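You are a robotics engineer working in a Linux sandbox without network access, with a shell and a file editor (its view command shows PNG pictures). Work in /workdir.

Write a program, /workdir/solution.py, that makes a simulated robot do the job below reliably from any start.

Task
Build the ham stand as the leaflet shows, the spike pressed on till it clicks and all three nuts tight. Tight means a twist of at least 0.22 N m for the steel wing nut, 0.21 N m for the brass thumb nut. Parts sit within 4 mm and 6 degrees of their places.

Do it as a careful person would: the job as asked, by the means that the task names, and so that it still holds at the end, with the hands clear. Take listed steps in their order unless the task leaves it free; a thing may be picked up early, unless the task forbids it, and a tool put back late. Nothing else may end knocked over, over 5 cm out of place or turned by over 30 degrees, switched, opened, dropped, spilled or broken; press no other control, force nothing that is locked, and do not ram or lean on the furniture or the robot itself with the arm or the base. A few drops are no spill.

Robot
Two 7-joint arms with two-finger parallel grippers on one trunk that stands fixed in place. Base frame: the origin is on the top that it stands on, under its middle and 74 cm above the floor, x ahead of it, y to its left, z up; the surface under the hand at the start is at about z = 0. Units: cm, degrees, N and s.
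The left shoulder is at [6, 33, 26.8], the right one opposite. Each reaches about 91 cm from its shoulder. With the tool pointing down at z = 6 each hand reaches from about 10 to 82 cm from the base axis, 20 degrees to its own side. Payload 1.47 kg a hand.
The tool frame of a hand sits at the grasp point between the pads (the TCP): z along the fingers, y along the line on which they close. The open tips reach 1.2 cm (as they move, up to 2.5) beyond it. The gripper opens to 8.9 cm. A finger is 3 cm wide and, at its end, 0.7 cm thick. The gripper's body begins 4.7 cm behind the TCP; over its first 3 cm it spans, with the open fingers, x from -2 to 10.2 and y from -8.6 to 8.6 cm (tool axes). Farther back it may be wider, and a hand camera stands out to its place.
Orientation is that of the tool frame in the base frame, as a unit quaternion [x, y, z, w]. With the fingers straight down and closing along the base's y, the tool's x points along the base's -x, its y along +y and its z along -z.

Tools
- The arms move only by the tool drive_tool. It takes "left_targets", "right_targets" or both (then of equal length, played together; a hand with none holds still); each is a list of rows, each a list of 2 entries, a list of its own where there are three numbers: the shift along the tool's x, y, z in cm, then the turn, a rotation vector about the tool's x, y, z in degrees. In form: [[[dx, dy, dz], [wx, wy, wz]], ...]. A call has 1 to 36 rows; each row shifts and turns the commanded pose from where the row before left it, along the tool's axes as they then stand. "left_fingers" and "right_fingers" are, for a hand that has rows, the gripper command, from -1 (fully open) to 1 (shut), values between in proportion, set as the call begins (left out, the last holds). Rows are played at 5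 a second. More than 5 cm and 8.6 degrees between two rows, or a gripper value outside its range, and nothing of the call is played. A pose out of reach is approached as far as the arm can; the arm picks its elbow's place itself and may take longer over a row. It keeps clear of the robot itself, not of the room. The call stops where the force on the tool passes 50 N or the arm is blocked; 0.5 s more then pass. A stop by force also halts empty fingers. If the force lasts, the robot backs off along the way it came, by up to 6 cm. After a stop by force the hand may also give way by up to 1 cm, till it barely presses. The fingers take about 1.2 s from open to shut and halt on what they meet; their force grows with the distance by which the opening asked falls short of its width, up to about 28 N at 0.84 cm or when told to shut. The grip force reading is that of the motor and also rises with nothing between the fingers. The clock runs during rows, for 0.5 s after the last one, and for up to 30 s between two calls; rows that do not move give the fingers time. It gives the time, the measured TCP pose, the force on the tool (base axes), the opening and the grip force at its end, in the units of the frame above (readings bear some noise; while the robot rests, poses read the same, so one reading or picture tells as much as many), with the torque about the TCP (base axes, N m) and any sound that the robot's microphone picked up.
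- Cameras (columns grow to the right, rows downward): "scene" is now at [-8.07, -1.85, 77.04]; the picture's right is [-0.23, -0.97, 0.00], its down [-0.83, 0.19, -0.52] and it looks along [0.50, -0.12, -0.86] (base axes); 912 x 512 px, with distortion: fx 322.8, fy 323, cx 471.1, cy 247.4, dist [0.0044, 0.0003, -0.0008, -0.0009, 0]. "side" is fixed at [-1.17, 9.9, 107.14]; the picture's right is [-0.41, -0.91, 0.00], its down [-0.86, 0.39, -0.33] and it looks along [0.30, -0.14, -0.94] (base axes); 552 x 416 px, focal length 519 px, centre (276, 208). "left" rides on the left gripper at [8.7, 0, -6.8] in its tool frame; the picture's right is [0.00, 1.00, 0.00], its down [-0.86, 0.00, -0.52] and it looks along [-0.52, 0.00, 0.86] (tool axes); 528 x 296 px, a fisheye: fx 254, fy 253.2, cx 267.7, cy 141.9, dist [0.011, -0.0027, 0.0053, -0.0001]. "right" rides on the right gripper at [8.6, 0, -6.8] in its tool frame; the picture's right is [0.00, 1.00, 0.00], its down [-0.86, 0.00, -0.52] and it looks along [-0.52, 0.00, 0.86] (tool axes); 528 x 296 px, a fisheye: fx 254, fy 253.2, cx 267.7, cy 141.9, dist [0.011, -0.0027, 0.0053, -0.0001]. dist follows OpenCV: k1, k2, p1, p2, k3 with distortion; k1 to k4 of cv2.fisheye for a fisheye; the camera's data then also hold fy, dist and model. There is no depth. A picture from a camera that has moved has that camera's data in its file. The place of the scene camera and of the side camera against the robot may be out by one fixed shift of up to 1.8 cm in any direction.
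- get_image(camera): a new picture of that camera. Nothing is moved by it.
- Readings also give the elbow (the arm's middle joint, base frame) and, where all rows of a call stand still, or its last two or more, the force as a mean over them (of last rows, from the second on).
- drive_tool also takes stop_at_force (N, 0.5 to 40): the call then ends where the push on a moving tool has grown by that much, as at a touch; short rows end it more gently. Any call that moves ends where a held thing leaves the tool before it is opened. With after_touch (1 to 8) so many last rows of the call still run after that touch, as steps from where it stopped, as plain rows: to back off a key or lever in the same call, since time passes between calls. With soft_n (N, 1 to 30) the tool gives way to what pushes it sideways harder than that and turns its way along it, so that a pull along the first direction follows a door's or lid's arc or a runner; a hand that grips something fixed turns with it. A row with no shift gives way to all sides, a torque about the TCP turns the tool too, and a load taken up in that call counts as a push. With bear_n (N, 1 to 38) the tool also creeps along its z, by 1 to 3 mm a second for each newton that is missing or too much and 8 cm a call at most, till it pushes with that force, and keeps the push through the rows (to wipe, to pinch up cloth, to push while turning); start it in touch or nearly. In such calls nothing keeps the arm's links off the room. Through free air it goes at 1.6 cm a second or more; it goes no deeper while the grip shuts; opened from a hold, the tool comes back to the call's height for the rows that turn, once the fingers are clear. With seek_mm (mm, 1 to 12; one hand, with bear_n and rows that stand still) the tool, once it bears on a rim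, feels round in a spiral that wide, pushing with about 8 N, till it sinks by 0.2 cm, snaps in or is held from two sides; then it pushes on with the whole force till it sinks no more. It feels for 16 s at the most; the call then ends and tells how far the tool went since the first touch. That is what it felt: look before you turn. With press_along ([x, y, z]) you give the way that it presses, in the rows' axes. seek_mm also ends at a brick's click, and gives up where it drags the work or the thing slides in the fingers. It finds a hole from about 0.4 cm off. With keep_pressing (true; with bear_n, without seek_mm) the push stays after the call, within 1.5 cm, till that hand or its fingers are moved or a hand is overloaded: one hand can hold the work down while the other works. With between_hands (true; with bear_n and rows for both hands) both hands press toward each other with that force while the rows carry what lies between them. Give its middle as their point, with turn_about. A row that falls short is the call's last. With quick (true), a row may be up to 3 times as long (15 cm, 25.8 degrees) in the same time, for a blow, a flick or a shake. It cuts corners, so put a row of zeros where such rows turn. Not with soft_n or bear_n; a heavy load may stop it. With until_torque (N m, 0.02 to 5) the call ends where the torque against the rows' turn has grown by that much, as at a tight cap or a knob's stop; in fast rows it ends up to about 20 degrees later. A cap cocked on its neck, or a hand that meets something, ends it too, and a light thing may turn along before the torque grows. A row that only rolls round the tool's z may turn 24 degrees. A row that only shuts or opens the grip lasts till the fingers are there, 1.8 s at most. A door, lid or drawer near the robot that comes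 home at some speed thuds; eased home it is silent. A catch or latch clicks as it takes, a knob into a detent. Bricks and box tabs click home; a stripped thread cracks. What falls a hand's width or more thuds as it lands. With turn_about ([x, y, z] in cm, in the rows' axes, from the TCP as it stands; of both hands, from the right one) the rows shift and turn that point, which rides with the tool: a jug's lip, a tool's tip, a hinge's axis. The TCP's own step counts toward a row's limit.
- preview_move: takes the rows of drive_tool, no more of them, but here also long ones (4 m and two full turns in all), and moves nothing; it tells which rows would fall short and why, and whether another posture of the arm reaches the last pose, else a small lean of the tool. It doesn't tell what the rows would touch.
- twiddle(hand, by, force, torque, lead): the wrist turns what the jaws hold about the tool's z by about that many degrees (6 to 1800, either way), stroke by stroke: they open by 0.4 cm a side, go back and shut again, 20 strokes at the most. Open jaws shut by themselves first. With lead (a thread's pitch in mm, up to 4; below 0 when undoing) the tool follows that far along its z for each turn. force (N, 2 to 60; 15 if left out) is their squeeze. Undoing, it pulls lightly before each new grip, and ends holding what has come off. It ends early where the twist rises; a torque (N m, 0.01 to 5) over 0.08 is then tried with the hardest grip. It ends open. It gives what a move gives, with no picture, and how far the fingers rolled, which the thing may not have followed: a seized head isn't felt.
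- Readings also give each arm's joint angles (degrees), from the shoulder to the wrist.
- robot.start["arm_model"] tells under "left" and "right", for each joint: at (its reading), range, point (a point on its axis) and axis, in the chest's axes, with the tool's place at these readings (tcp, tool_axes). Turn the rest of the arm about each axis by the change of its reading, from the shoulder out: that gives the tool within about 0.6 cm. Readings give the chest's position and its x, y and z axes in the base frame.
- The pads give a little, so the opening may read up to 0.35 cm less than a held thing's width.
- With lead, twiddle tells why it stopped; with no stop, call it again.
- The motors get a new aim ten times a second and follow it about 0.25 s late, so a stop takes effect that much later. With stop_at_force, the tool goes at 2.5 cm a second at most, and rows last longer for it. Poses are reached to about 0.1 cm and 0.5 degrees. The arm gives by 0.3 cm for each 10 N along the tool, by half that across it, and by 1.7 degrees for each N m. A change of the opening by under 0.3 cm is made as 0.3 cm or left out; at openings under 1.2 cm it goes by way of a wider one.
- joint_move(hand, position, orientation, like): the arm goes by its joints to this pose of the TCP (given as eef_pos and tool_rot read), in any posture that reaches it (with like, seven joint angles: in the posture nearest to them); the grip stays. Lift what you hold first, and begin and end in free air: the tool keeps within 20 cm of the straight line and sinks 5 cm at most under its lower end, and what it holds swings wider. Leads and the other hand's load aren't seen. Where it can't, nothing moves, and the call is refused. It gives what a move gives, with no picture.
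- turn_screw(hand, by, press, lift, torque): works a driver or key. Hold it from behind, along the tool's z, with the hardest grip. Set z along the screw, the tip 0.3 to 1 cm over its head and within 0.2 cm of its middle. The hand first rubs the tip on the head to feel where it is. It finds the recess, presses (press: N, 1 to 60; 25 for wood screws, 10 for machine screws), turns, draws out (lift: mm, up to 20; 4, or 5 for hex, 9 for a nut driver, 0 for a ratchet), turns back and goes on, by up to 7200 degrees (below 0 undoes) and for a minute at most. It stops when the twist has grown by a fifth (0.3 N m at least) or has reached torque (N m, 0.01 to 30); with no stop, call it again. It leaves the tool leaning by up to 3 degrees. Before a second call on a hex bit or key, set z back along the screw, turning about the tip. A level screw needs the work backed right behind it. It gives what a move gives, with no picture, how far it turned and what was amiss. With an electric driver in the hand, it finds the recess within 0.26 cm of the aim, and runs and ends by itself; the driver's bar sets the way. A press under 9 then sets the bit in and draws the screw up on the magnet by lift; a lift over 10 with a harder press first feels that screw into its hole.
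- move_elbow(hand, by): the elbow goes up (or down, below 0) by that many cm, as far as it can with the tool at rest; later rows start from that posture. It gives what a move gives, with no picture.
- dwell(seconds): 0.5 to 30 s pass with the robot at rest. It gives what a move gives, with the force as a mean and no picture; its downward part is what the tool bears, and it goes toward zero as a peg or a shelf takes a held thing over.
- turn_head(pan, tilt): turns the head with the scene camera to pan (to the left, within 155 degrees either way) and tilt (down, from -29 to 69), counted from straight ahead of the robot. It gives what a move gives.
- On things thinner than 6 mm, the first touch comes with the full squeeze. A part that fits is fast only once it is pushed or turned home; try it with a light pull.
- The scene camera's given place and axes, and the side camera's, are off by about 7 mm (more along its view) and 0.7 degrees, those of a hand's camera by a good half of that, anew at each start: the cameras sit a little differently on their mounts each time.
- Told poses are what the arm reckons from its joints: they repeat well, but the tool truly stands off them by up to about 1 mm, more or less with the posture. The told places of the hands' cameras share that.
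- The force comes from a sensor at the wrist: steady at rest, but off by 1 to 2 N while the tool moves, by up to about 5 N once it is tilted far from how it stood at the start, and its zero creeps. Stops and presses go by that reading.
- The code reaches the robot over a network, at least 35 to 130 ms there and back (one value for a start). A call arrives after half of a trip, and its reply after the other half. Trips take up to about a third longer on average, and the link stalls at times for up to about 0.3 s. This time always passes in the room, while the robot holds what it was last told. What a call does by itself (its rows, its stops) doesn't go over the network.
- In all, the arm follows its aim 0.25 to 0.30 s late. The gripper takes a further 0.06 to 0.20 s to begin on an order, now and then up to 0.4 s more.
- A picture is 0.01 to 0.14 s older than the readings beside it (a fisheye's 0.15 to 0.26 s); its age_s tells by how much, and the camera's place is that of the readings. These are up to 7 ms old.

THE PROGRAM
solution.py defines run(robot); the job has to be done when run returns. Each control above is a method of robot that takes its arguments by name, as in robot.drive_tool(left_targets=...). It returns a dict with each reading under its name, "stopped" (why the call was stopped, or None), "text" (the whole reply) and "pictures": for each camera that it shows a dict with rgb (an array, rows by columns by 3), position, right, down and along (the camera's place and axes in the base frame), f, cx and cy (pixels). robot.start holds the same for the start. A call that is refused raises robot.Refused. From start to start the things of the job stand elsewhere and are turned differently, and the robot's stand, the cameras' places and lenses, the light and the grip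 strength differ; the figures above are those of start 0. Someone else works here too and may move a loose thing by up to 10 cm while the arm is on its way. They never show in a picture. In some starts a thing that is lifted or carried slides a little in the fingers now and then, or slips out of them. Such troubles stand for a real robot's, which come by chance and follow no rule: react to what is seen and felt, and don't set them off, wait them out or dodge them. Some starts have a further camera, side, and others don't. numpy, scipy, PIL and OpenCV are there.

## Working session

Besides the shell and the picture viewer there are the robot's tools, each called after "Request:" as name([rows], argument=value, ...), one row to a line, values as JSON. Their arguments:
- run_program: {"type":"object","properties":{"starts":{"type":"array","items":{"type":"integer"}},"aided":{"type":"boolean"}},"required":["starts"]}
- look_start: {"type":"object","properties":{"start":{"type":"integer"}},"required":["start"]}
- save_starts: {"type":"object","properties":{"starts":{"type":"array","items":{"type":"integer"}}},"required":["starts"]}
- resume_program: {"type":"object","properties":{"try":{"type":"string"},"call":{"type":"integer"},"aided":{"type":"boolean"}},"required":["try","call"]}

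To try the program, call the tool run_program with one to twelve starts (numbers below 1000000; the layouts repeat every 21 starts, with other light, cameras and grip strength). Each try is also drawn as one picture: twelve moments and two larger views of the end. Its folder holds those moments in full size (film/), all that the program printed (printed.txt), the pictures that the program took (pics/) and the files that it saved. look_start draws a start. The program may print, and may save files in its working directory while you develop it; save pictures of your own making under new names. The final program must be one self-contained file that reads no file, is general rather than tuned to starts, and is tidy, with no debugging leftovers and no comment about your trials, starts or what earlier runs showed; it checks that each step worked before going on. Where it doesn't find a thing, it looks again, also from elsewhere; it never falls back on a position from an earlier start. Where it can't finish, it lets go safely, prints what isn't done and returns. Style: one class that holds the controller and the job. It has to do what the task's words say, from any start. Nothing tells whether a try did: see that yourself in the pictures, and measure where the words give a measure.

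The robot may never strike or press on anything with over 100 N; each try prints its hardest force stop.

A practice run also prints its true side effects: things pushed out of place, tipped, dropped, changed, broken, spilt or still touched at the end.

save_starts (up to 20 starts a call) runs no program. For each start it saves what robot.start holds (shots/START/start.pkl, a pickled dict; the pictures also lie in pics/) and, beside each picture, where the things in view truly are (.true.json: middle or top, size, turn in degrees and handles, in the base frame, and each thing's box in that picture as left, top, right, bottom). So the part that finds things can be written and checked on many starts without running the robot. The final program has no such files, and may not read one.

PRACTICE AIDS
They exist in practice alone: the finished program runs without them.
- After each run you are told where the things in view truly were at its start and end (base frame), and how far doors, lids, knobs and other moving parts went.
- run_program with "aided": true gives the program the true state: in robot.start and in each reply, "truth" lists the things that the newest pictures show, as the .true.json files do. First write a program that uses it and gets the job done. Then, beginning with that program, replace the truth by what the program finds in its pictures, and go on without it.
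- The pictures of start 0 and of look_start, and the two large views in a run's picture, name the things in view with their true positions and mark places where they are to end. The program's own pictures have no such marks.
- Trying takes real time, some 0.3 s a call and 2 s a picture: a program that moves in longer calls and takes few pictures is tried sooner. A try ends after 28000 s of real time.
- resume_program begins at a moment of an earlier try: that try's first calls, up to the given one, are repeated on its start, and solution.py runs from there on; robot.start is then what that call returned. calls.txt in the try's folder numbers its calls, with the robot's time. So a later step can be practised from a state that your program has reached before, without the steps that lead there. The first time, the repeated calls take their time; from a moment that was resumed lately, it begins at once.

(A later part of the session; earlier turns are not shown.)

```bash
cd /workdir; cat src/a_geom.py src/b_robot.py src/c_parts.py
```

```text
"""Builds the ham stand with two arms. Lengths are in cm, angles in degrees, forces in N."""
from types import SimpleNamespace as Record

import cv2
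import numpy as np
from scipy.sparse.csgraph import dijkstra
from scipy.spatial import ConvexHull
from scipy.spatial.transform import Rotation

X, Y, Z = np.eye(3)


def unit(vectors):
    vectors = np.asarray(vectors, float)
    return vectors / (np.linalg.norm(vectors, axis=-1, keepdims=True) + 1e-12)


def pose(at=(0, 0, 0), axes=None):
    matrix = np.eye(4)
    matrix[:3, 3] = at
    if axes is not None:
        matrix[:3, :3] = axes
    return matrix


def shift(x=0.0, y=0.0, z=0.0):
    return pose((x, y, z))


def turn(axis, degrees):
    return pose(axes=Rotation.from_rotvec(unit(axis) * degrees, degrees=True).as_matrix())


def inverse(matrix):
    return np.linalg.inv(matrix)


def upended(up):
    """The turn that points this direction of a frame straight up."""
    axis = np.cross(up, Z)
    return turn(axis if axis.any() else Y, np.degrees(np.arccos(np.clip(unit(up)[2], -1, 1))))


def carry(matrix, points):
    """Points of a frame, expressed in the frame that the pose (or each of many) is given in."""
    return points @ np.swapaxes(matrix[..., :3, :3], -1, -2) + matrix[..., None, :3, 3]


def turn_between(first, second):
    """Rotation vector from one pose to another, in the first one's axes."""
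    return Rotation.from_matrix(first[:3, :3].T @ second[:3, :3]).as_rotvec(degrees=True)


def gap_between(first, second):
    """Distance and angle between two poses."""
    return (np.linalg.norm(first[:3, 3] - second[:3, 3]),
            np.linalg.norm(turn_between(first, second)))


def nudged(matrix, step):
    """The pose shifted by step[:3] and turned about its own origin by step[3:] (radians)."""
    return pose(matrix[:3, 3] + step[:3],
                Rotation.from_rotvec(step[3:]).as_matrix() @ matrix[:3, :3])


def solid(corners, odd=False):
    """A convex body with its faces and edges; an odd one is not of its thing's main colour."""
    corners = np.array(corners, float).reshape(-1, 3)
    hull = ConvexHull(corners)
    edges = []
    for face, others in enumerate(hull.neighbors):
        for k, other in enumerate(others):
            first, second = hull.equations[face, :3], hull.equations[other, :3]
            if other > face and first @ second < 0.9999:
                start, end = corners[np.delete(hull.simplices[face], k)]
                edges.append((start, end, first, second))
    return Record(corners=corners[hull.vertices], edges=edges, odd=odd,
                  triangles=corners[hull.simplices], normals=hull.equations[:, :3],
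                  planes=np.unique(hull.equations.round(5), axis=0))


def box(xs, ys, zs, odd=False):
    return solid([(x, y, z) for x in xs for y in ys for z in zs], odd)


def slab(outline, axis, ends, odd=False):
    """A flat outline, drawn out along the axis with this index."""
    return solid([np.insert(np.array(point, float), axis, end)
                  for point in outline for end in ends], odd)


def circle(radius, z, x=0.0, y=0.0, sides=24):
    angles = np.arange(sides) * 2 * np.pi / sides
    return np.c_[x + radius * np.cos(angles), y + radius * np.sin(angles), np.full(sides, z)]


def lathe(profile, odd=False, x=0.0, y=0.0, sides=24):
    return solid([circle(radius, z, x, y, sides) for radius, z in profile], odd)


def rectangle(x, length, width, z, bevel=0.0):
    a, b = length / 2, width / 2
    quarter = [(a, b)]
    if bevel:
        quarter = [(a - bevel + bevel * np.cos(t), b - bevel + bevel * np.sin(t))
                   for t in np.linspace(0, np.pi / 2, 4)]
    half = quarter + [(-u, v) for u, v in quarter[::-1]]
    return np.array([(x + u, v, z) for u, v in half + [(-u, -v) for u, v in half]])


def depth_in(body, points):
    """How deep points lie in a convex body; negative outside, and then at most their distance."""
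    return -(points @ body.planes[:, :3].T + body.planes[:, 3]).max(axis=-1)


def shadowed(model, eye, points, margin):
    """Which points the model, grown by a margin, hides from an eye; all in the model's frame."""
    rays = points - eye
    nearest = np.clip(rays @ (model.middle - eye) / (rays ** 2).sum(axis=1), 0, 1)
    near = np.flatnonzero(np.linalg.norm(eye + nearest[:, None] * rays - model.middle, axis=1)
                          < model.radius + 2 * abs(margin))
    hidden = np.zeros(len(points), bool)
    for body in model.solids if len(near) else ():
        outside = body.planes[:, :3] @ eye + body.planes[:, 3] - margin
        closing = -rays[near] @ body.planes[:, :3].T + 1e-12
        crossing = outside / closing
        hidden[near] |= (np.where(closing > 0, crossing, 0).max(axis=1, initial=0)
                         < np.where(closing < 0, crossing, 1).min(axis=1, initial=1))
    return hidden


def edge_points(solids, rims, spacing):
    """Rows of point, direction, the two faces' normals and sharpness, along all open edges."""
    lines = [(*edge, body) for body in solids for edge in body.edges]
    for points, normal in rims:
        lines += [(a, b, normal, normal, None) for a, b in zip(points, np.roll(points, 1, axis=0))]
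    rows = []
    for start, end, first, second, body in lines:
        count = max(1, round(np.linalg.norm(end - start) / spacing))
        points = start + np.outer((np.arange(count) + 0.5) / count, end - start)
        keep = np.ones(count, bool)
        for face, other in ((first, second), (second, first)) if body else ():
            beyond = points + 0.04 * unit(other - face * (face @ other)) - 0.01 * face
            for neighbour in solids:
                if neighbour is not body:
                    keep &= depth_in(neighbour, beyond) < 0
        sharp = body is None or first @ second < 0.8
        rows += [np.r_[point, unit(end - start), first, second, sharp] for point in points[keep]]
    return np.array(rows)


def skin_points(solids, count=260):
    """Points spread over the faces of the bodies that have the thing's own colour, and normals."""
    own = [body for body in solids if not body.odd]
    triangles = np.vstack([body.triangles for body in own])
    normals = np.vstack([body.normals for body in own])
    sides = triangles[:, 1:] - triangles[:, :1]
    areas = np.cumsum(np.linalg.norm(np.cross(sides[:, 0], sides[:, 1]), axis=1))
    chosen = np.searchsorted(areas, (np.arange(count) + 0.5) / count * areas[-1])
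    shares = np.arange(count)[:, None] * (0.7549, 0.5698) % 1
    shares = np.where(shares.sum(axis=1, keepdims=True) > 1, 1 - shares, shares)
    return triangles[chosen, 0] + (shares[..., None] * sides[chosen]).sum(axis=1), normals[chosen]


def shape(solids, rims=(), spacing=0.2):
    """A thing's model: convex bodies, and points on their faces, edges and the rims of holes.

    A rim is a closed line and the normal of the face that it lies in.
    """
    rows = edge_points(solids, rims, spacing)
    skin, facing = skin_points(solids)
    corners = np.vstack([body.corners for body in solids])
    middle = (corners.min(axis=0) + corners.max(axis=0)) / 2
    _, sparse = np.unique(np.floor(rows[:, :3] / 0.6), axis=0, return_index=True)
    return Record(solids=solids, corners=corners, middle=middle, skin=skin, facing=facing,
                  points=rows[:, :3], tangents=rows[:, 3:6], probes=rows[sparse, :3],
                  normals=rows[:, 6:12].reshape(-1, 2, 3), sharp=rows[:, 12] > 0,
                  radius=np.linalg.norm(corners - middle, axis=1).max())
HANDS = ("left", "right")
DOWN = turn(Y, 180)
OPEN = 8.89
STILL = [[0, 0, 0], [0, 0, 0]]
EYE = np.array([8.65, 0.0, -6.8])
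EYE_TILT = 31.0
PARKED = np.array([0, -25, 0, 100, 0, 105, 0.0])
SWIVELS = ((0, 0), (30, 0), (-30, 0), (60, 0), (-60, 0), (45, 1), (-45, 1), (70, 1), (-70, 1))
FINEST_TURN = 0.45
BERTH = 3.0
GUARD = 0.95
GAPE = 1.6
SWEEP = 5.0
HOVER = 7.0
LIFT = 5.0
MOUNT_SPREAD = (0.6, 0.6, 0.6, 0.012, 0.012, 0.012)
RESTING = (2, 2, 0.05, 0.2, 0.2, 20)
STANDING = (0.5, 0.5, 0.05, 0.1, 0.1, 1)
MORTISED = (0.1, 0.1, 0.04, 0.12, 0.12, 0.3)
SEATED = (0.06, 0.06, 0.3, 1, 1, 1)
HELD = (0.06, 0.04, 0.05, 0.3, 0.4, 0.3)
SLID = (0.02, 0.04, 0.3, 0.3, 0.5, 0.3)
TWIST = 0.3
TABLE_AREA = ((-15, -105), (100, 105))

# Balls (link, x, y, z, radius) round the right arm as it points straight up, from its shoulder.
ARM_BALLS = np.array([
    (0, 0, 0, -24, 6.3), (0, -7, 0, -24, 3.5), (0, 0, 0, -17, 5.0), (1, 0, 0, -11, 5.0),
    (1, 0, 0, -5.5, 5.0), (1, 0, 0, 0, 5.4), (2, 0, 7.5, 0, 5.0), (2, 0, 7.5, 6, 5.0),
    (2, 0, 6, 11, 5.2), (2, 0, 1, 11, 5.4), (2, 0, 0, 17, 5.0), (3, 1, 0, 22, 5.0),
    (3, 5.25, 0, 29.3, 5.4), (4, 5.25, -6.5, 29.3, 4.8), (4, 1.5, -6.5, 34, 4.8),
    (4, -2.5, -4.5, 39, 4.8), (4, -2.5, 0, 40, 4.8), (4, -2.5, 0, 46, 4.6),
    (5, -2.5, -1, 51, 4.6), (5, -2.5, -5.5, 55, 4.0), (5, -2.5, -7, 59.5, 3.6),
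    (5, -2.5, -6.5, 63.6, 4.0), (6, -2.5, 0, 63.6, 4.6), (6, -8.5, 0, 64.5, 5.0),
    (6, -10.1, 0, 70, 4.4)])
# Balls (x, y, z, radius) round the gripper in the tool frame, and round the trunk.
HAND_BALLS = np.array([
    (0, 0, -14.5, 4.6), (0, 2, -10.5, 3.9), (0, -2, -10.5, 3.9), (0, 2.6, -6.5, 3.3),
    (0, -2.6, -6.5, 3.3), (-4.2, 0, -10.2, 3.0), (5.5, 0, -11, 1.6), (9.5, 0, -8.5, 2.4)])
TRUNK_BALLS = np.array([(0, 0, 2, 5.6), (1.5, 0, 6.5, 5.2), (-5, 0, 9, 5.0)]
                       + [(-2 - z / 10, 0, z, 3.6) for z in range(11, 80, 4)])


def viewpoint(target, heading, lean, distance):
    """The tool's pose whose camera looks at a target from so far off, leaning to this heading."""
    return (pose(target) @ turn(Z, heading) @ turn(Y, lean) @ shift(z=distance)
            @ turn(Z, 180) @ turn(Y, EYE_TILT) @ DOWN @ pose(-EYE))


def fingertip(width):
    """How far the tips reach beyond the TCP: the fingers swing on links."""
    return np.sqrt(5.5 ** 2 - (width / 2 - 0.9) ** 2) - 3.0


def finger_bodies(width):
    tip, inner = fingertip(width), width / 2
    bodies = [solid([(a * x, b * y, z) for x, y, z in ((2.9, 5.1, -4.7), (3.9, 4.7, -15.5))
                     for a in (1, -1) for b in (1, -1)])]
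    for side in (1, -1):
        knuckle = [(1.6, inner + 0.1, tip - 4.1), (1.6, inner + 1.6, tip - 3.9),
                   (0.9, 5.1 + 0.4 * width, tip - 6.0), (0.9, 5.1 + 0.4 * width, tip - 8.0),
                   (1.6, inner * 0.6 + 0.4, -4.9)]
        bodies += [box((-1.55, 1.55), (side * inner, side * (inner + 0.7)), (tip - 4.1, tip)),
                   box((-1.3, 1.3), (side * (inner + 0.7), side * (inner + 1.35)),
                       (tip - 4.1, tip - 1.25)),
                   solid([(s * x, side * y, z) for x, y, z in knuckle for s in (1, -1)])]
    return bodies


def fingers(width):
    return shape(finger_bodies(width), spacing=0.7)


def gripper(width):
    camera = [(7.7, -7.9), (10.2, -6.5), (11.5, -8.7), (9.0, -10.2)]
    stalk = [(3.5, -11.6), (8.2, -8.7), (8.8, -9.8), (3.5, -13.0)]
    return shape(finger_bodies(width) + [box((-6.1, -3), (-2.1, 2.1), (-12, -8.3)),
                 slab(camera, 1, (-1.6, 1.6)), slab(stalk, 1, (-0.6, 0.6))], spacing=0.7)


# The parts. Each has its origin under its middle, as it stands in the finished ham stand.
BOARD_TOP = 3.1
STUDS = (-16.5, -9.2)
RODS = (-4.3, 4.3)
MORTISE = 12.5


def holds(point, axis, width, cost=0.0):
    """The tool's poses in a part's frame that shut the fingers on a point, and their costs."""
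    axis = unit(axis)
    forward = unit(np.cross(axis, Z + 1e-6 * Y))
    tools, costs = [], []
    for side in (1, -1):
        square = pose(point, np.c_[side * forward, side * axis, np.cross(forward, axis)])
        for angle in range(0, 360, 5):
            for depth, shallow in ((1.5, 0), (1.0, 0.3), (0.6, 0.7), (0.35, 1.5)):
                for aside in (0, 0.5, -0.5, 1, -1):
                    tools.append(square @ turn(Y, angle) @ shift(aside, 0, depth - fingertip(width)))
                    costs.append(cost + shallow + 1.2 * abs(aside))
    return Record(tools=np.array(tools), costs=np.array(costs), width=width)


def kind(name, colour, model, turns=1, ups=(Z,), grips=(), entry=0.0, pitch=0.0):
    """A sort of part: its look, its symmetry, how it can rest and how it can be gripped.

    It looks the same in so many turns about z, and rests with one of the ups on top. A grip is a
    point, the line on which the fingers close there, and the width. It meets what takes it at the
    height entry over its seat.
    """
    rests = []
    for up in ups:
        tipped = upended(up)
        x, y, _ = carry(tipped, model.middle[None])[0]
        rests.append(shift(-x, -y, -carry(tipped, model.corners)[:, 2].min()) @ tipped)
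    return Record(name=name, colour=colour, shape=model, rests=rests, entry=entry, pitch=pitch,
                  round=turns > 10,
                  grips=[holds(*grip) for grip in grips],
                  symmetries=np.array([turn(Z, 360 * k / turns) for k in range(turns)]))


def holes(radius, z, places):
    return [(circle(radius, z, x, y), Z) for x, y in places]


def mirrored(outline, axis, ends):
    return [slab([(side * y, z) for y, z in outline], axis, ends) for side in (1, -1)]


ROD_PLACES = [(0, y) for y in RODS]
BOARD = kind("board", "wood", shape(
    [box((-21, 21), (-7.5, 7.5), (0.32, BOARD_TOP)), box((-18, 18), (-5, 5), (0, 0.32), True)]
    + [lathe([(0.37, BOARD_TOP), (0.37, 4.2), (0.3, 4.4)], True, x, sides=12) for x in STUDS],
    [(rectangle(x, length, width, BOARD_TOP), Z) for x, length, width in (
        (-1.2, 9.1, 5.7), (MORTISE, 2.88, 6.88),
        (MORTISE - 4.24, 4.06, 1.66), (MORTISE + 4.24, 4.06, 1.66))], 0.3))
LEAFLET = kind("leaflet", "pale", shape(
    [slab([(-9.65, 0.1), (5.35, 26.5), (5.55, 26.4), (-9.4, 0)], 0, (-21, 21)),
     box((-21, 21), (-9.65, 9.65), (0, 0.2)),
     slab([(-9.4, 0), (3.0, 22.0), (9.65, 0)], 0, (-0.2, 0.2), True)], spacing=0.6))
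CRADLE = kind("cradle", "black", shape(
    [box((-5.64, 5.64), (-2.19, 2.19), (0, 0.38))]
    + mirrored([(1.8, 0.37), (5.8, 4.58), (6.19, 4.2), (2.19, 0.0)], 0, (-5.64, -0.68)),
    holes(0.465, 0.38, [(-3.15, 0), (4.15, 0)])),
    grips=[((-3.16, side * 4.1, 2.4), X, 4.96) for side in (1, -1)], entry=1.3)
SPIKE = kind("spike", "steel", shape(
    [lathe([(0.8, 0), (0.8, 1.45), (0.14, 3.2)])], [(circle(0.41, 0), -Z)]),
    turns=12, ups=(X, Z), entry=0.9,
    grips=[((0, 0, 0.95), Y, 1.6), ((0, 0, 1.6), Z, 3.2, 3), ((0, -0.33, 1.6), (0, 1, 1.73), 3.24, 5)]
    + [((0, 0.33, 1.6), (0, -1, 1.73), 3.24, 5)])
THUMB_NUT = kind("brass thumb nut", "brass", shape(
    [lathe([(1.61, 0.6), (1.61, 1.8)], sides=10), lathe([(0.88, 0), (0.88, 0.6)])],
    holes(0.4, 1.8, [(0, 0)])), turns=10, ups=(Z, -Z, Y), grips=[((0, 0, 1.3), Y, 3.06)],
    entry=0.9, pitch=0.125)
CUP = kind("drip cup", "red", shape(
    [solid([rectangle(0, 8.7, 5.3, 0, 0.8), rectangle(0, 8.88, 5.5, 3.38, 0.8)])],
    [(rectangle(0, 8.32, 4.95, 3.38, 0.5), Z)]),
    turns=2, ups=(Z, -Z, Y), grips=[((0, 0, 2.9), Y, 5.5)], entry=2.0)
UPRIGHT = kind("upright", "wood", shape(
    [box((-1.4, 1.4), (-3.4, 3.4), (0, 1.8)),
     slab([(-4.15, 1.8), (4.15, 1.8), (5.6, 16.7), (-5.6, 16.7)], 0, (-1.39, 1.39))]
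    + [lathe(profile, True, y=y, sides=12) for y in RODS for profile in (
        [(0.36, 16.7), (0.36, 22.45)], [(0.4, 22.45), (0.4, 24.1), (0.28, 24.3)])], spacing=0.3),
    turns=2, ups=(Z, X), grips=[((0, 0, 15.7), X, 2.8)], entry=1.8)
BRACE = kind("brace", "brown", shape(
    [slab([(-1.98, 1.5), (-1.76, 0), (1.76, 0), (1.98, 1.5)], 1, (-0.78, 0.78)),
     slab([(-2.79, 1.5), (-2.72, 9.1), (-1.6, 9.1), (2.77, 2.9), (2.57, 1.5)], 1,
          (-0.78, 0.78))]), ups=(Z, Y, -Y), entry=1.5,
    grips=[((-0.5, 0, 5.4), Y, 1.6), ((1.3, 0, 3.6), Y, 1.6)])
SADDLE = kind("saddle", "brown", shape(
    [box((-1.69, 1.69), (-5.78, 5.78), (0, 1.19))]
    + mirrored([(0.35, 1.19), (3.0, 1.19), (3.0, 2.98), (2.5, 2.98)], 0, (-1.69, 1.69)),
    holes(0.47, 1.19, ROD_PLACES)),
    turns=2, ups=(Z, X, -Z), grips=[((0, 0, 0.9), X, 3.4)], entry=7.6)
SPACER = kind("spacer", "steel", shape(
    [lathe([(0.9, 0), (0.9, 4.4)])], holes(0.425, 4.4, [(0, 0)]) + [(circle(0.425, 0), -Z)]),
    turns=12, ups=(Z, X), grips=[((0, 0, 3.3), Y, 1.8)], entry=6.4)
BAR = kind("clamp bar", "steel", shape(
    [box((-1.41, 1.41), (-5.8, 5.8), (0.73, 1.5)), box((-1.1, 1.1), (-2.7, 2.7), (0, 0.73), True)],
    holes(0.455, 1.5, ROD_PLACES)),
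    turns=2, ups=(Z, -Z), grips=[((0, 0, 1.1), X, 2.8)], entry=2.0)
WING_NUT = kind("wing nut", "steel", shape(
    [lathe([(0.86, 0), (0.86, 1.31)])]
    + mirrored([(0.7, 0.31), (1.52, 0.65), (2.09, 1.53), (1.89, 2.39), (1.27, 2.26), (0.7, 1.31)],
               0, (-0.2, 0.2)),
    holes(0.42, 1.31, [(0, 0)]) + [(circle(0.43, 0), -Z)], 0.15),
    turns=2, ups=(X, Z), entry=1.2, pitch=0.125,
    grips=[((0, 0, 0.9), X, 1.72), ((0, 0, 1.53), Y, 4.18), ((0, 0, 1.2), Z, 2.39, 3)]
    + [((0, side * 0.4, 1.3), (0, side, 1), 3.64, 4) for side in (1, -1)])

# The leaflet's steps: the part, the part that takes it, and its seat in that one's frame.
STEPS = [
    (CRADLE, BOARD, shift(-13.35, 0, BOARD_TOP)),
    (SPIKE, BOARD, shift(STUDS[0], 0, BOARD_TOP + 0.4)),
    (THUMB_NUT, BOARD, shift(STUDS[1], 0, BOARD_TOP + 0.4)),
    (CUP, BOARD, shift(-1.2, 0, BOARD_TOP - CUP.entry)),
    (UPRIGHT, BOARD, shift(MORTISE, 0, BOARD_TOP - UPRIGHT.entry)),
    (BRACE, BOARD, shift(MORTISE - 4.24, 0, BOARD_TOP - BRACE.entry) @ turn(Z, 180)),
    (BRACE, BOARD, shift(MORTISE + 4.24, 0, BOARD_TOP - BRACE.entry)),
    (SADDLE, UPRIGHT, shift(z=16.76)),
    *[(SPACER, UPRIGHT, shift(0, y, 18.0)) for y in RODS],
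    (BAR, UPRIGHT, shift(z=21.67)),
    *[(WING_NUT, UPRIGHT, shift(0, y, 23.17)) for y in RODS]]
```

```bash
cd /workdir; cat src/c2_pictures.py src/c3_head.py src/d_arm.py
```

```text
# Each material's ranges of warmth, greenness and lightness: logarithms against the blue table.
MATERIALS = {
    "table": ((-0.25, 0.16), (-0.07, 0.07), (-0.8, 0.4)),
    "wood": ((0.7, 1.4), (-0.055, 0.07), (-0.8, 1.0)),
    "brown": ((0.56, 1.4), (-0.2, -0.05), (-1.8, -0.15)),
    "red": ((0.7, 3.0), (-1.5, -0.22), (-2.0, 0.5)),
    "brass": ((0.7, 3.0), (0.075, 1.0), (-1.2, 1.0)),
    "black": ((0.27, 0.56), (-0.12, 0.03), (-2.0, -0.22)),
    "steel": ((0.17, 0.62), (-0.1, 0.04), (0.13, 2.0)),
    "pale": ((0.3, 1.5), (-0.3, 0.2), (-1.0, 2.0))}


def material_maps(rgb):
    """For each material, how surely each pixel shows it, from 0 to 1."""
    logs = np.log(cv2.GaussianBlur(rgb.astype(np.float32), (0, 0), 0.7) + 6)
    blueness = np.where(logs[..., 1] > np.log(45), logs[..., 2] - logs[..., 0], -1)
    table = np.median(logs[blueness >= np.percentile(blueness, 98) - 0.15], axis=0)
    red, green, blue = np.moveaxis(logs - table, 2, 0)
    features = (red - blue, green - (red + blue) / 2, (red + green + blue) / 3)
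    return {name: np.prod([np.clip(0.5 + np.minimum(value - low, high - value) / blur, 0, 1)
                           for value, (low, high), blur in zip(features, ranges, (0.14, 0.04, 0.2))],
                          axis=0) for name, ranges in MATERIALS.items()}


def pixels(lens, points):
    """Where points of a fisheye camera's own frame lie in its picture."""
    off_axis = np.hypot(points[..., 0], points[..., 1]) + 1e-9
    angle = np.arctan2(off_axis, points[..., 2])
    scale = angle * np.polyval([*lens["dist"][::-1], 1], angle ** 2) / off_axis
    return points[..., :2] * scale[..., None] * (lens["f"], lens["fy"]) + (lens["cx"], lens["cy"])


def sight_lines(lens, places):
    """The directions, in a fisheye camera's own frame, that pixels look along."""
    flat = (places - (lens["cx"], lens["cy"])) / (lens["f"], lens["fy"])
    angle = radius = np.linalg.norm(flat, axis=-1, keepdims=True)
    for _ in range(4):
        angle = radius / np.polyval([*lens["dist"][::-1], 1], angle ** 2)
    return np.concatenate([unit(flat) * np.sin(angle), np.cos(angle)], axis=-1)


def sample(image, places, smooth=cv2.INTER_LINEAR):
    """The image at a table of pixel places; zero beyond its border."""
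    return cv2.remap(image, places.astype(np.float32), None, smooth)


def nearest_edges(image, places, across, window):
    """How far across its line each place lies from the picture's edge there, and how clear it is."""
    steps = np.arange(-window - 1.5, window + 1.6, 0.5)
    lines = places[:, None] + steps[:, None] * across[:, None]
    along = across[:, None, ::-1] * (0.8, -0.8)
    profile = sum(sample(image, lines + k * along, cv2.INTER_CUBIC) for k in (-1, 0, 1)) / 3
    slope = np.linalg.norm(profile[:, 3:] - profile[:, :-3], axis=2) / 1.5
    steps = (steps[4:-1] + steps[1:-4]) / 2
    before, here, after = slope[:, :-2], slope[:, 1:-1], slope[:, 2:]
    merit = here * ((here >= before) & (here > after)) * np.exp(-(steps / window) ** 2 / 0.72)
    best = np.arange(len(places)), merit.argmax(axis=1)
    fraction = 0.25 * (before - after) / np.minimum(before - 2 * here + after, -1e-6)
    return (steps[best[1]] + np.clip(fraction[best], -0.5, 0.5),
            np.clip((here[best] - 3) / 12, 0, 1) * (merit[best] > 0))


class HamStand:
    """Finds the parts with the hands' cameras and builds the stand, step by step.

    A thing has a pose (where it is or was last; sure, if it has been seen there). While it is held
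    it has a hand and a grip, its pose in the tool frame. Once mounted it has a host and a seat,
    its pose in the host's frame. Whatever goes amiss raises a RuntimeError and is tried again.
    """

    def __init__(self, robot):
        self.robot = robot
        self.readings = dict(robot.start)
        self.arms = {hand: self.read_arm(hand) for hand in HANDS}
        self.mounts = {hand: np.eye(4) for hand in HANDS}
        self.calibrated = set()
        self.grippers, self.barred = {}, []
        self.settled, self.parking, self.clicked = True, False, False
        self.table = Record(pose=np.eye(4), half=np.array([150, 150]))
        self.things = [Record(kind=kind, shape=kind.shape, pose=None, sure=False, hand=None,
                              grip=None, anchor=None, plan=None, host=None, seat=None, done=False)
                       for kind in [BOARD, LEAFLET] + [step[0] for step in STEPS]]
        self.board = self.things[0]
    # ------------------------------------------------------------------ readings

    def call(self, control, **arguments):
        try:
            reply = getattr(self.robot, control)(**arguments)
        except self.robot.Refused as refusal:
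            raise RuntimeError(f"{control} was refused: {refusal}")
        self.readings.update(reply)
        self.settled = control == "dwell"
        self.clicked |= "heard: snap" in reply["text"]
        for hand in filter(self.load, HANDS):
            if self.width(hand) < 0.15 or self.readings[hand + "_grip_force"] < 8:
                thing = self.load(hand)
                thing.pose = pose(self.held_pose(thing)[:3, 3] * (1, 1, 0)) @ thing.kind.rests[0]
                self.debug("DROP", thing.kind.name, self.held_pose(thing)[:3, 3])  # DBG
                thing.hand = None
                self.lose(thing, "has left the fingers")
        return reply

    def tool(self, hand):
        return pose(self.readings[hand + "_eef_pos"],
                    Rotation.from_quat(self.readings[hand + "_tool_rot"]).as_matrix())

    def joints(self, hand):
        return np.array(self.readings[hand + "_joint angles"], float)

    def width(self, hand):
        return self.readings[hand + "_width"]

    def force(self, hand):
        return np.array(self.readings[hand + "_ft_force"], float)

    def rest(self, seconds=0.5):
        return self.call("dwell", seconds=seconds)

    # ---------------------------------------------------------------- kinematics

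    def read_arm(self, hand):
        """The arm's joint axes, tool and collision balls with all joints at zero."""
        model = self.robot.start["arm_model"][hand]
        chain = pose(self.readings["chest position"], np.array(self.readings["chest axes"]).T)
        points, axes = [], []
        for angle, point, axis in zip(model["at"], np.array(model["point"]), model["axis"]):
            points.append(carry(chain, point[None])[0])
            axes.append(chain[:3, :3] @ unit(axis))
            chain = chain @ pose(point) @ turn(axis, -angle) @ pose(-point)
        tool = chain @ pose(model["tcp"], np.array(model["tool_axes"]).T)
        mirror = (1, 1 if hand == "right" else -1, 1)
        return Record(points=np.array(points), axes=np.array(axes), tool=tool,
                      limits=np.array(model["range"]).T, shoulder=points[0],
                      link=np.r_[ARM_BALLS[:, 0], [7] * len(HAND_BALLS)].astype(int),
                      balls=np.vstack([points[0] + ARM_BALLS[:, 1:4] * mirror,
                                       carry(tool, HAND_BALLS[:, :3])]),
                      radii=np.r_[ARM_BALLS[:, 4], HAND_BALLS[:, 3]])

    def links(self, hand, joints):
        """For each row of joint angles, how the base and the seven links are moved."""
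        arm = self.arms[hand]
        joints = np.radians(np.atleast_2d(joints))
        frames = np.tile(np.eye(4), (8, len(joints), 1, 1))
        for k, (point, axis) in enumerate(zip(arm.points, arm.axes)):
            step = frames[0].copy()
            step[:, :3, :3] = Rotation.from_rotvec(joints[:, k, None] * axis).as_matrix()
            step[:, :3, 3] = point - step[:, :3, :3] @ point
            frames[k + 1] = frames[k] @ step
        return frames

    def tool_at(self, hand, joints):
        return self.links(hand, joints)[7] @ self.arms[hand].tool

    def balls(self, hand, joints):
        arm = self.arms[hand]
        frames = self.links(hand, joints)[arm.link]
        return np.einsum("bnij,bj->nbi", frames[..., :3, :], np.c_[arm.balls, arm.link * 0 + 1])

    def solve(self, hand, goals, seeds, rounds=25):
        """Joint angles for tool poses, with each seed's third joint kept; NaN where it fails."""
        arm, free = self.arms[hand], [0, 1, 3, 4, 5, 6]
        joints = np.array(seeds, float)
        busy = np.arange(len(joints))
        for _ in range(rounds):
            frames = self.links(hand, joints[busy])
            tools = frames[7] @ arm.tool
            twist = goals[busy, :3, :3] @ tools[:, :3, :3].transpose(0, 2, 1)
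            error = np.c_[(goals[busy, :3, 3] - tools[:, :3, 3]) / 30,
                          Rotation.from_matrix(twist).as_rotvec()]
            axes = np.einsum("knij,kj->nki", frames[free][..., :3, :3], arm.axes[free])
            points = np.einsum("knij,kj->nki", frames[free][..., :3, :],
                               np.c_[arm.points[free], np.ones(6)])
            slopes = np.dstack([np.cross(axes, tools[:, None, :3, 3] - points) / 30, axes])
            step = np.linalg.solve(slopes @ slopes.transpose(0, 2, 1) + 1e-3 * np.eye(6),
                                   slopes @ error[..., None])[..., 0]
            step /= np.maximum(1, np.abs(step).max(axis=1, keepdims=True) / 0.5)
            joints[np.ix_(busy, free)] += np.degrees(step)
            busy = busy[np.linalg.norm(error, axis=1) > 1e-3]
            if not len(busy):
                break
        joints[busy] = np.nan
        middle = arm.limits.mean(axis=0)
        return (joints - middle + 180) % 360 - 180 + middle

    def seeds(self, hand, goals, swivel, flipped):
        """Elbow-up postures that point at the goals; a flipped wrist reaches nearer to the base."""
        arm = self.arms[hand]
        towards = goals[:, :3, 3] - 22 * goals[:, :3, 2] - arm.shoulder
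        heading = np.degrees(np.arctan2(towards[:, 1], towards[:, 0])) * arm.axes[0, 2]
        wrist = (150 * np.sign(swivel), -50) if flipped else (0, 65)
        seeds = np.tile([0, 5, swivel, 110, *wrist, 0.0], (len(goals), 1))
        seeds[:, 0] = heading - swivel
        twist = self.tool_at(hand, seeds)[:, :3, :3].transpose(0, 2, 1) @ goals[:, :3, :3]
        roll = np.arctan2(twist[:, 1, 0] - twist[:, 0, 1], twist[:, 0, 0] + twist[:, 1, 1])
        seeds[:, 6] = np.degrees(roll) * np.sign(arm.axes[6] @ arm.tool[:3, 2])
        return seeds

    # ----------------------------------------------------------------- clearance

    def own_room(self, hand, joints):
        """Least distance of the arm from itself, the trunk and the other arm's column."""
        arm, other = self.arms[hand], self.arms[self.other(hand)]
        balls = self.balls(hand, joints)
        inner, outer, links = arm.link <= 2, arm.link >= 5, slice(len(ARM_BALLS) + 1)
        gaps = (np.linalg.norm(balls[:, inner, None] - balls[:, None, outer], axis=3)
                - arm.radii[inner, None] - arm.radii[outer])
        column = np.linalg.norm((other.balls - other.shoulder)[:, :2], axis=1) < 1.5
        fixed = np.vstack([TRUNK_BALLS[2:], np.c_[other.balls[column], other.radii[column]]])
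        return np.min([gaps.min(axis=(1, 2)), self.pillar_room(self.tool_at(hand, joints)),
                       self.ball_gap(balls[:, links], arm.radii[links], fixed)], axis=0)

    def pillar_room(self, tools):
        """How far the gripper, open or shut, keeps from the feet and columns of the robot."""
        outline = np.vstack([self.hand_shape(OPEN).probes[::2], self.hand_shape(OPEN).corners,
                             self.hand_shape(1.8, fingers).corners])
        pillars = [(0, 0, 0, 4.2, 5), (-2, 0, -0.1, 3.4, 80)]
        for x, y, _ in (arm.shoulder for arm in self.arms.values()):
            pillars += [(x + 1.3, y, 0, 5.4, 6), (x, y, 0, 5.2, 30)]
        room = np.full(len(tools), 8.0)
        for x, y, slant, radius, top in pillars:
            near = np.linalg.norm(tools[:, :2, 3] - (x, y), axis=1) < 28
            xs, ys, zs = np.moveaxis(carry(tools[near], outline), 2, 0)
            gaps = np.maximum(np.hypot(xs - x - slant * zs, ys - y) - radius, zs - top - 1)
            room[near] = np.minimum(room[near], gaps.min(axis=1) - GUARD)
        return room

    @staticmethod
    def ball_gap(balls, radii, others):
        distances = np.linalg.norm(balls[:, :, None] - others[:, :3], axis=3)
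        return (distances - radii[:, None] - others[:, 3]).min(axis=(1, 2))

    def arms_gap(self, hand, joints, other_joints):
        """Least distance between the two arms, with room for the other's fingers."""
        other = self.other(hand)
        others = np.vstack([np.c_[self.balls(other, other_joints)[0], self.arms[other].radii],
                            np.r_[self.tool_at(other, other_joints)[0, :3, 3], 6.0]])
        balls = np.hstack([self.balls(hand, joints), self.tool_at(hand, joints)[:, None, :3, 3]])
        return self.ball_gap(balls, np.r_[self.arms[hand].radii, 3.0], others)

    def obstacles(self, but=()):
        return [thing for thing in self.things if thing.pose is not None
                and thing.hand is None and not any(thing is skipped for skipped in but)]

    def arm_room(self, hand, joints, but=()):
        """Least distance of the arm's links from the table and the things on it."""
        arm = self.arms[hand]
        moving = (arm.link > 1) & (arm.link < 7)
        balls, radii = self.balls(hand, joints)[:, moving], arm.radii[moving]
        gaps = balls[..., 2] - radii
        for thing in self.obstacles(but):
            local = carry(inverse(thing.pose), balls)
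            near = np.linalg.norm(local - thing.shape.middle, axis=2) < thing.shape.radius + 12
            depth = np.max([depth_in(body, local[near]) for body in thing.shape.solids], axis=0)
            gaps[near] = np.minimum(gaps[near], -depth - (radii * near)[near])
        return gaps.min(axis=1)

    def room(self, model, poses, things, enough=4.0):
        """Least distance of a model, at each of its poses, from the things."""
        gaps = np.full(len(poses), float(enough))
        for thing in things:
            local = inverse(thing.pose) @ poses
            middles = carry(local, model.middle[None])[:, 0]
            near = np.flatnonzero(np.linalg.norm(middles - thing.shape.middle, axis=1)
                                  < model.radius + thing.shape.radius + enough)
            for moved, still, frames in ((model, thing.shape, local[near]),
                                         (thing.shape, model, inverse(local[near]))):
                points = carry(frames, moved.probes)
                low, high = still.corners.min(axis=0), still.corners.max(axis=0)
                row, column = np.nonzero(((points > low - enough) & (points < high + enough))
                                         .all(axis=2))
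                depth = np.max([depth_in(body, points[row, column]) for body in still.solids],
                               axis=0)
                np.minimum.at(gaps, near[row], -depth)
        return gaps

    @staticmethod
    def height(model, poses):
        """Least distance of a model, at each of its poses, from the table."""
        return carry(poses, model.corners)[..., 2].min(axis=-1)

    def postures(self, hand, courses, but=()):
        """For each course of tool poses, the best posture at its first pose and what it costs.

        The cost is infinite where the arm cannot follow the course.
        """
        courses = np.asarray(courses)
        low, high = self.arms[hand].limits
        spare = np.array([15, 12, 15, 3, 12, 12, 12])
        shoulder = np.r_[self.arms[self.other(hand)].shoulder + 5 * Z, 16.0][None]
        best, costs = np.zeros((len(courses), 7)), np.full(len(courses), np.inf)
        for swivel, flipped in SWIVELS:
            rows = np.flatnonzero(costs > 1 + abs(swivel) / 60 + 3 * flipped)
            if not len(rows):
                break
            joints = self.seeds(hand, courses[rows, 0], swivel, flipped)
            cost = np.zeros(len(rows))
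            for k in range(courses.shape[1]):
                solved = self.solve(hand, courses[rows, k], joints)
                good = ((solved > low + spare) & (solved < high - spare)).all(axis=1)
                if k:
                    good &= (np.abs(solved - joints) < 75).all(axis=1)
                first = (first if k else solved)[good]
                rows, joints, cost = rows[good], solved[good], cost[good]
                if not len(rows):
                    break
                room = np.minimum(self.own_room(hand, joints), self.arm_room(hand, joints, but))
                slack = (np.minimum(joints - low, high - joints) - spare).min(axis=1)
                crowding = -self.ball_gap(self.balls(hand, joints), self.arms[hand].radii, shoulder)
                cost = np.maximum(cost, np.where(room < 0.3, np.inf, np.clip(5 - room, 0, 5) ** 2 / 5
                                                 + np.clip(crowding, 0, None) / 2
                                                 + np.clip(25 - slack, 0, 25) / 12))
            cost += abs(swivel) / 60 + 3 * flipped
            better = cost < costs[rows]
            best[rows[better]], costs[rows[better]] = first[better], cost[better]
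        return best, costs

    # -------------------------------------------------------------------- motion

    @staticmethod
    def other(hand):
        return HANDS[1 - HANDS.index(hand)]

    def load(self, hand):
        return next((thing for thing in self.things if thing.hand == hand), None)

    def hand_shape(self, width, build=gripper):
        key = round(width * 10), build
        if key not in self.grippers:
            self.grippers[key] = build(key[0] / 10)
        return self.grippers[key]

    def gaps(self, hand, postures):
        """For each posture, the distances that have to be kept on a way through free air."""
        tools, things, load = self.tool_at(hand, postures), self.obstacles(), self.load(hand)
        model = self.hand_shape(self.width(hand))
        gaps = [self.own_room(hand, postures) + 2.5, self.arm_room(hand, postures),
                self.arms_gap(hand, postures, self.joints(self.other(hand))) + 2.5,
                self.room(model, tools, things), self.height(model, tools)]
        if load:
            gaps += [self.room(load.shape, tools @ load.grip, things),
                     self.height(load.shape, tools @ load.grip)]
        return np.array(gaps)

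    def way_is_clear(self, hand, start, end):
        """Near its ends, the way between two postures may be as tight as the ends themselves."""
        way = np.linspace(start, end, int(np.abs(end - start).max() / 2) + 3)
        gaps = self.gaps(hand, way)
        ease = np.clip(1.3 - np.abs(way - way[[0, -1], None]).max(axis=2) / 12, 0, 1)
        allowance = np.clip(BERTH + 0.3 - gaps[:, [0, -1], None], 0, None) * ease
        return (gaps + allowance.max(axis=1)).min() > BERTH

    def raised(self, hand, joints):
        """Postures with the tool drawn back or lifted and, higher up, also made upright."""
        tool = self.tool_at(hand, joints)[0]
        lean = np.cross(tool[:3, 2], -Z)
        upright = pose(tool[:3, 3], turn(lean + 1e-9, np.degrees(np.arccos(
            np.clip(-tool[2, 2], -1, 1))))[:3, :3] @ tool[:3, :3])
        inward = unit((self.arms[hand].shoulder - tool[:3, 3]) * (1, 1, 0))
        goals = [goal for by in (5, 10, 16) for goal in (shift(z=by) @ tool, tool @ shift(z=-by))]
        goals += [pose(back * inward + Z * max(level - tool[2, 3], 0)) @ start
                  for start in (tool, upright) for level in (24, 38, 52) for back in (0, 12, -10)]
        solved = self.solve(hand, np.array(goals), np.tile(joints, (len(goals), 1)))
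        low, high = self.arms[hand].limits
        good = ((solved > low + 3) & (solved < high - 3) & (np.abs(solved - joints) < 100))
        solved = np.vstack([joints, np.unique(solved[good.all(axis=1)].round(1), axis=0)])
        gaps = self.gaps(hand, solved)
        return solved[(gaps > np.minimum(gaps[:, :1] - 0.2, BERTH)).all(axis=0)]

    def route(self, hand, goal):
        """The shortest clear chain of postures to the goal, by way of raised ones if need be."""
        start = self.joints(hand)
        high = [np.r_[joints[0] + joints[2], PARKED[1:6], joints[6]] for joints in (start, goal)]
        stops = np.vstack([self.raised(hand, start), high, self.raised(hand, goal)[::-1]])
        changes = np.abs(stops[:, None] - stops)
        costs = changes.max(axis=2) + 0.2 * changes.sum(axis=2) + 40
        cleared = set()
        for _ in range(250):
            _, before = dijkstra(costs, indices=0, return_predecessors=True)
            chain = [len(stops) - 1]
            while chain[0] > 0:
                chain.insert(0, before[chain[0]])
            if chain[0] < 0:
                break
            for leg in set(zip(chain, chain[1:])) - cleared:
                if not self.way_is_clear(hand, *stops[list(leg)]):
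                    costs[leg] = costs[leg[::-1]] = np.inf
                    break
                cleared.add(leg)
            else:
                return stops[chain[1:]]
        return None

    def travel(self, hand, goal):
        """Takes the arm to a posture by its joints, the other arm giving way."""
        self.make_way(hand, goal)
        route = self.route(hand, goal)
        if route is None:
            raise RuntimeError(f"no clear way for the {hand} arm")
        for end in route:
            start = self.joints(hand)
            change = np.abs(end - start)
            if change.max() < 0.5:
                continue
            legs = int(max(change[:6].max() / 70, change[6] / 170)) + 1
            for joints in np.linspace(start, end, legs + 1)[1:]:
                tool = self.tool_at(hand, joints)[0]
                reply = self.call("joint_move", hand=hand, position=tool[:3, 3].tolist(),
                                  orientation=Rotation.from_matrix(tool[:3, :3]).as_quat().tolist(),
                                  like=joints.tolist())
                if reply["stopped"]:
                    raise RuntimeError(f"the {hand} arm was stopped: {reply['stopped']}")

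    def make_way(self, hand, goal):
        """Parks the other arm, turned away, if it stands near the way to this posture."""
        other = self.other(hand)
        way = np.linspace(self.joints(hand), goal, 12)
        now = self.joints(other)
        if self.parking or self.arms_gap(hand, way, now).min() > 9:
            return
        parks = [np.r_[heading, PARKED[1:6]] for heading in (-70, -40, -100, -10)]
        parks += [np.r_[shoulder, 10, -45 - shoulder, 95, 0, 95] for shoulder in (50, 85, 115)]
        park = max((np.r_[joints, np.clip(now[6], -90, 90)] for joints in parks), key=lambda joints:
                   min(self.arms_gap(hand, way, joints).min(), 12) - np.abs(joints - now).max() / 100)
        self.parking = True
        try:
            self.travel(other, park)
        finally:
            self.parking = False

    def rows(self, hand, goal, step):
        """The rows that drive the tool straight to a pose, in the whole mm that the arm takes."""
        start = self.tool(hand)
        distance, angle = gap_between(start, goal)
        count = int(max(distance / step, angle / 8)) + 1
        way = np.round(goal[:3, 3] - start[:3, 3], 1) / count
        spin = turn_between(start, goal) / count * (angle > FINEST_TURN)
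        rows, axes = [], start[:3, :3]
        for _ in range(count):
            rows.append([(axes.T @ way).tolist(), spin.tolist()])
            axes = axes @ Rotation.from_rotvec(spin, degrees=True).as_matrix()
        return rows

    def approach(self, hand, posture, tool):
        """Goes to a posture from which the tool can drive on to a pose; else that pose is barred."""
        self.barred.append((hand, tool))
        self.travel(hand, posture)
        preview = self.robot.preview_move(**{hand + "_targets": self.rows(hand, tool, 2.0)})
        if "fall short" in preview["text"]:
            raise RuntimeError(f"the {hand} hand cannot reach in there")
        self.barred.pop()

    def move(self, hand, goal, step=3.0, **options):
        """Drives the tool straight to a pose; tells whether the call was stopped."""
        rows = self.rows(hand, goal, step)
        for first in range(0, len(rows), 36):
            if self.drive(hand, rows[first:first + 36], **options):
                return True
        return False

    def drive(self, hand, rows, **options):
        return self.call("drive_tool", **{hand + "_targets": rows}, **options)["stopped"]

    def lift(self, hand, by, step=1.0, **options):
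        return self.move(hand, shift(z=by) @ self.tool(hand), step, **options)

    def set_opening(self, hand, width):
        self.drive(hand, [STILL], **{hand + "_fingers": max(1 - 2 * width / OPEN, -1.0)})
```

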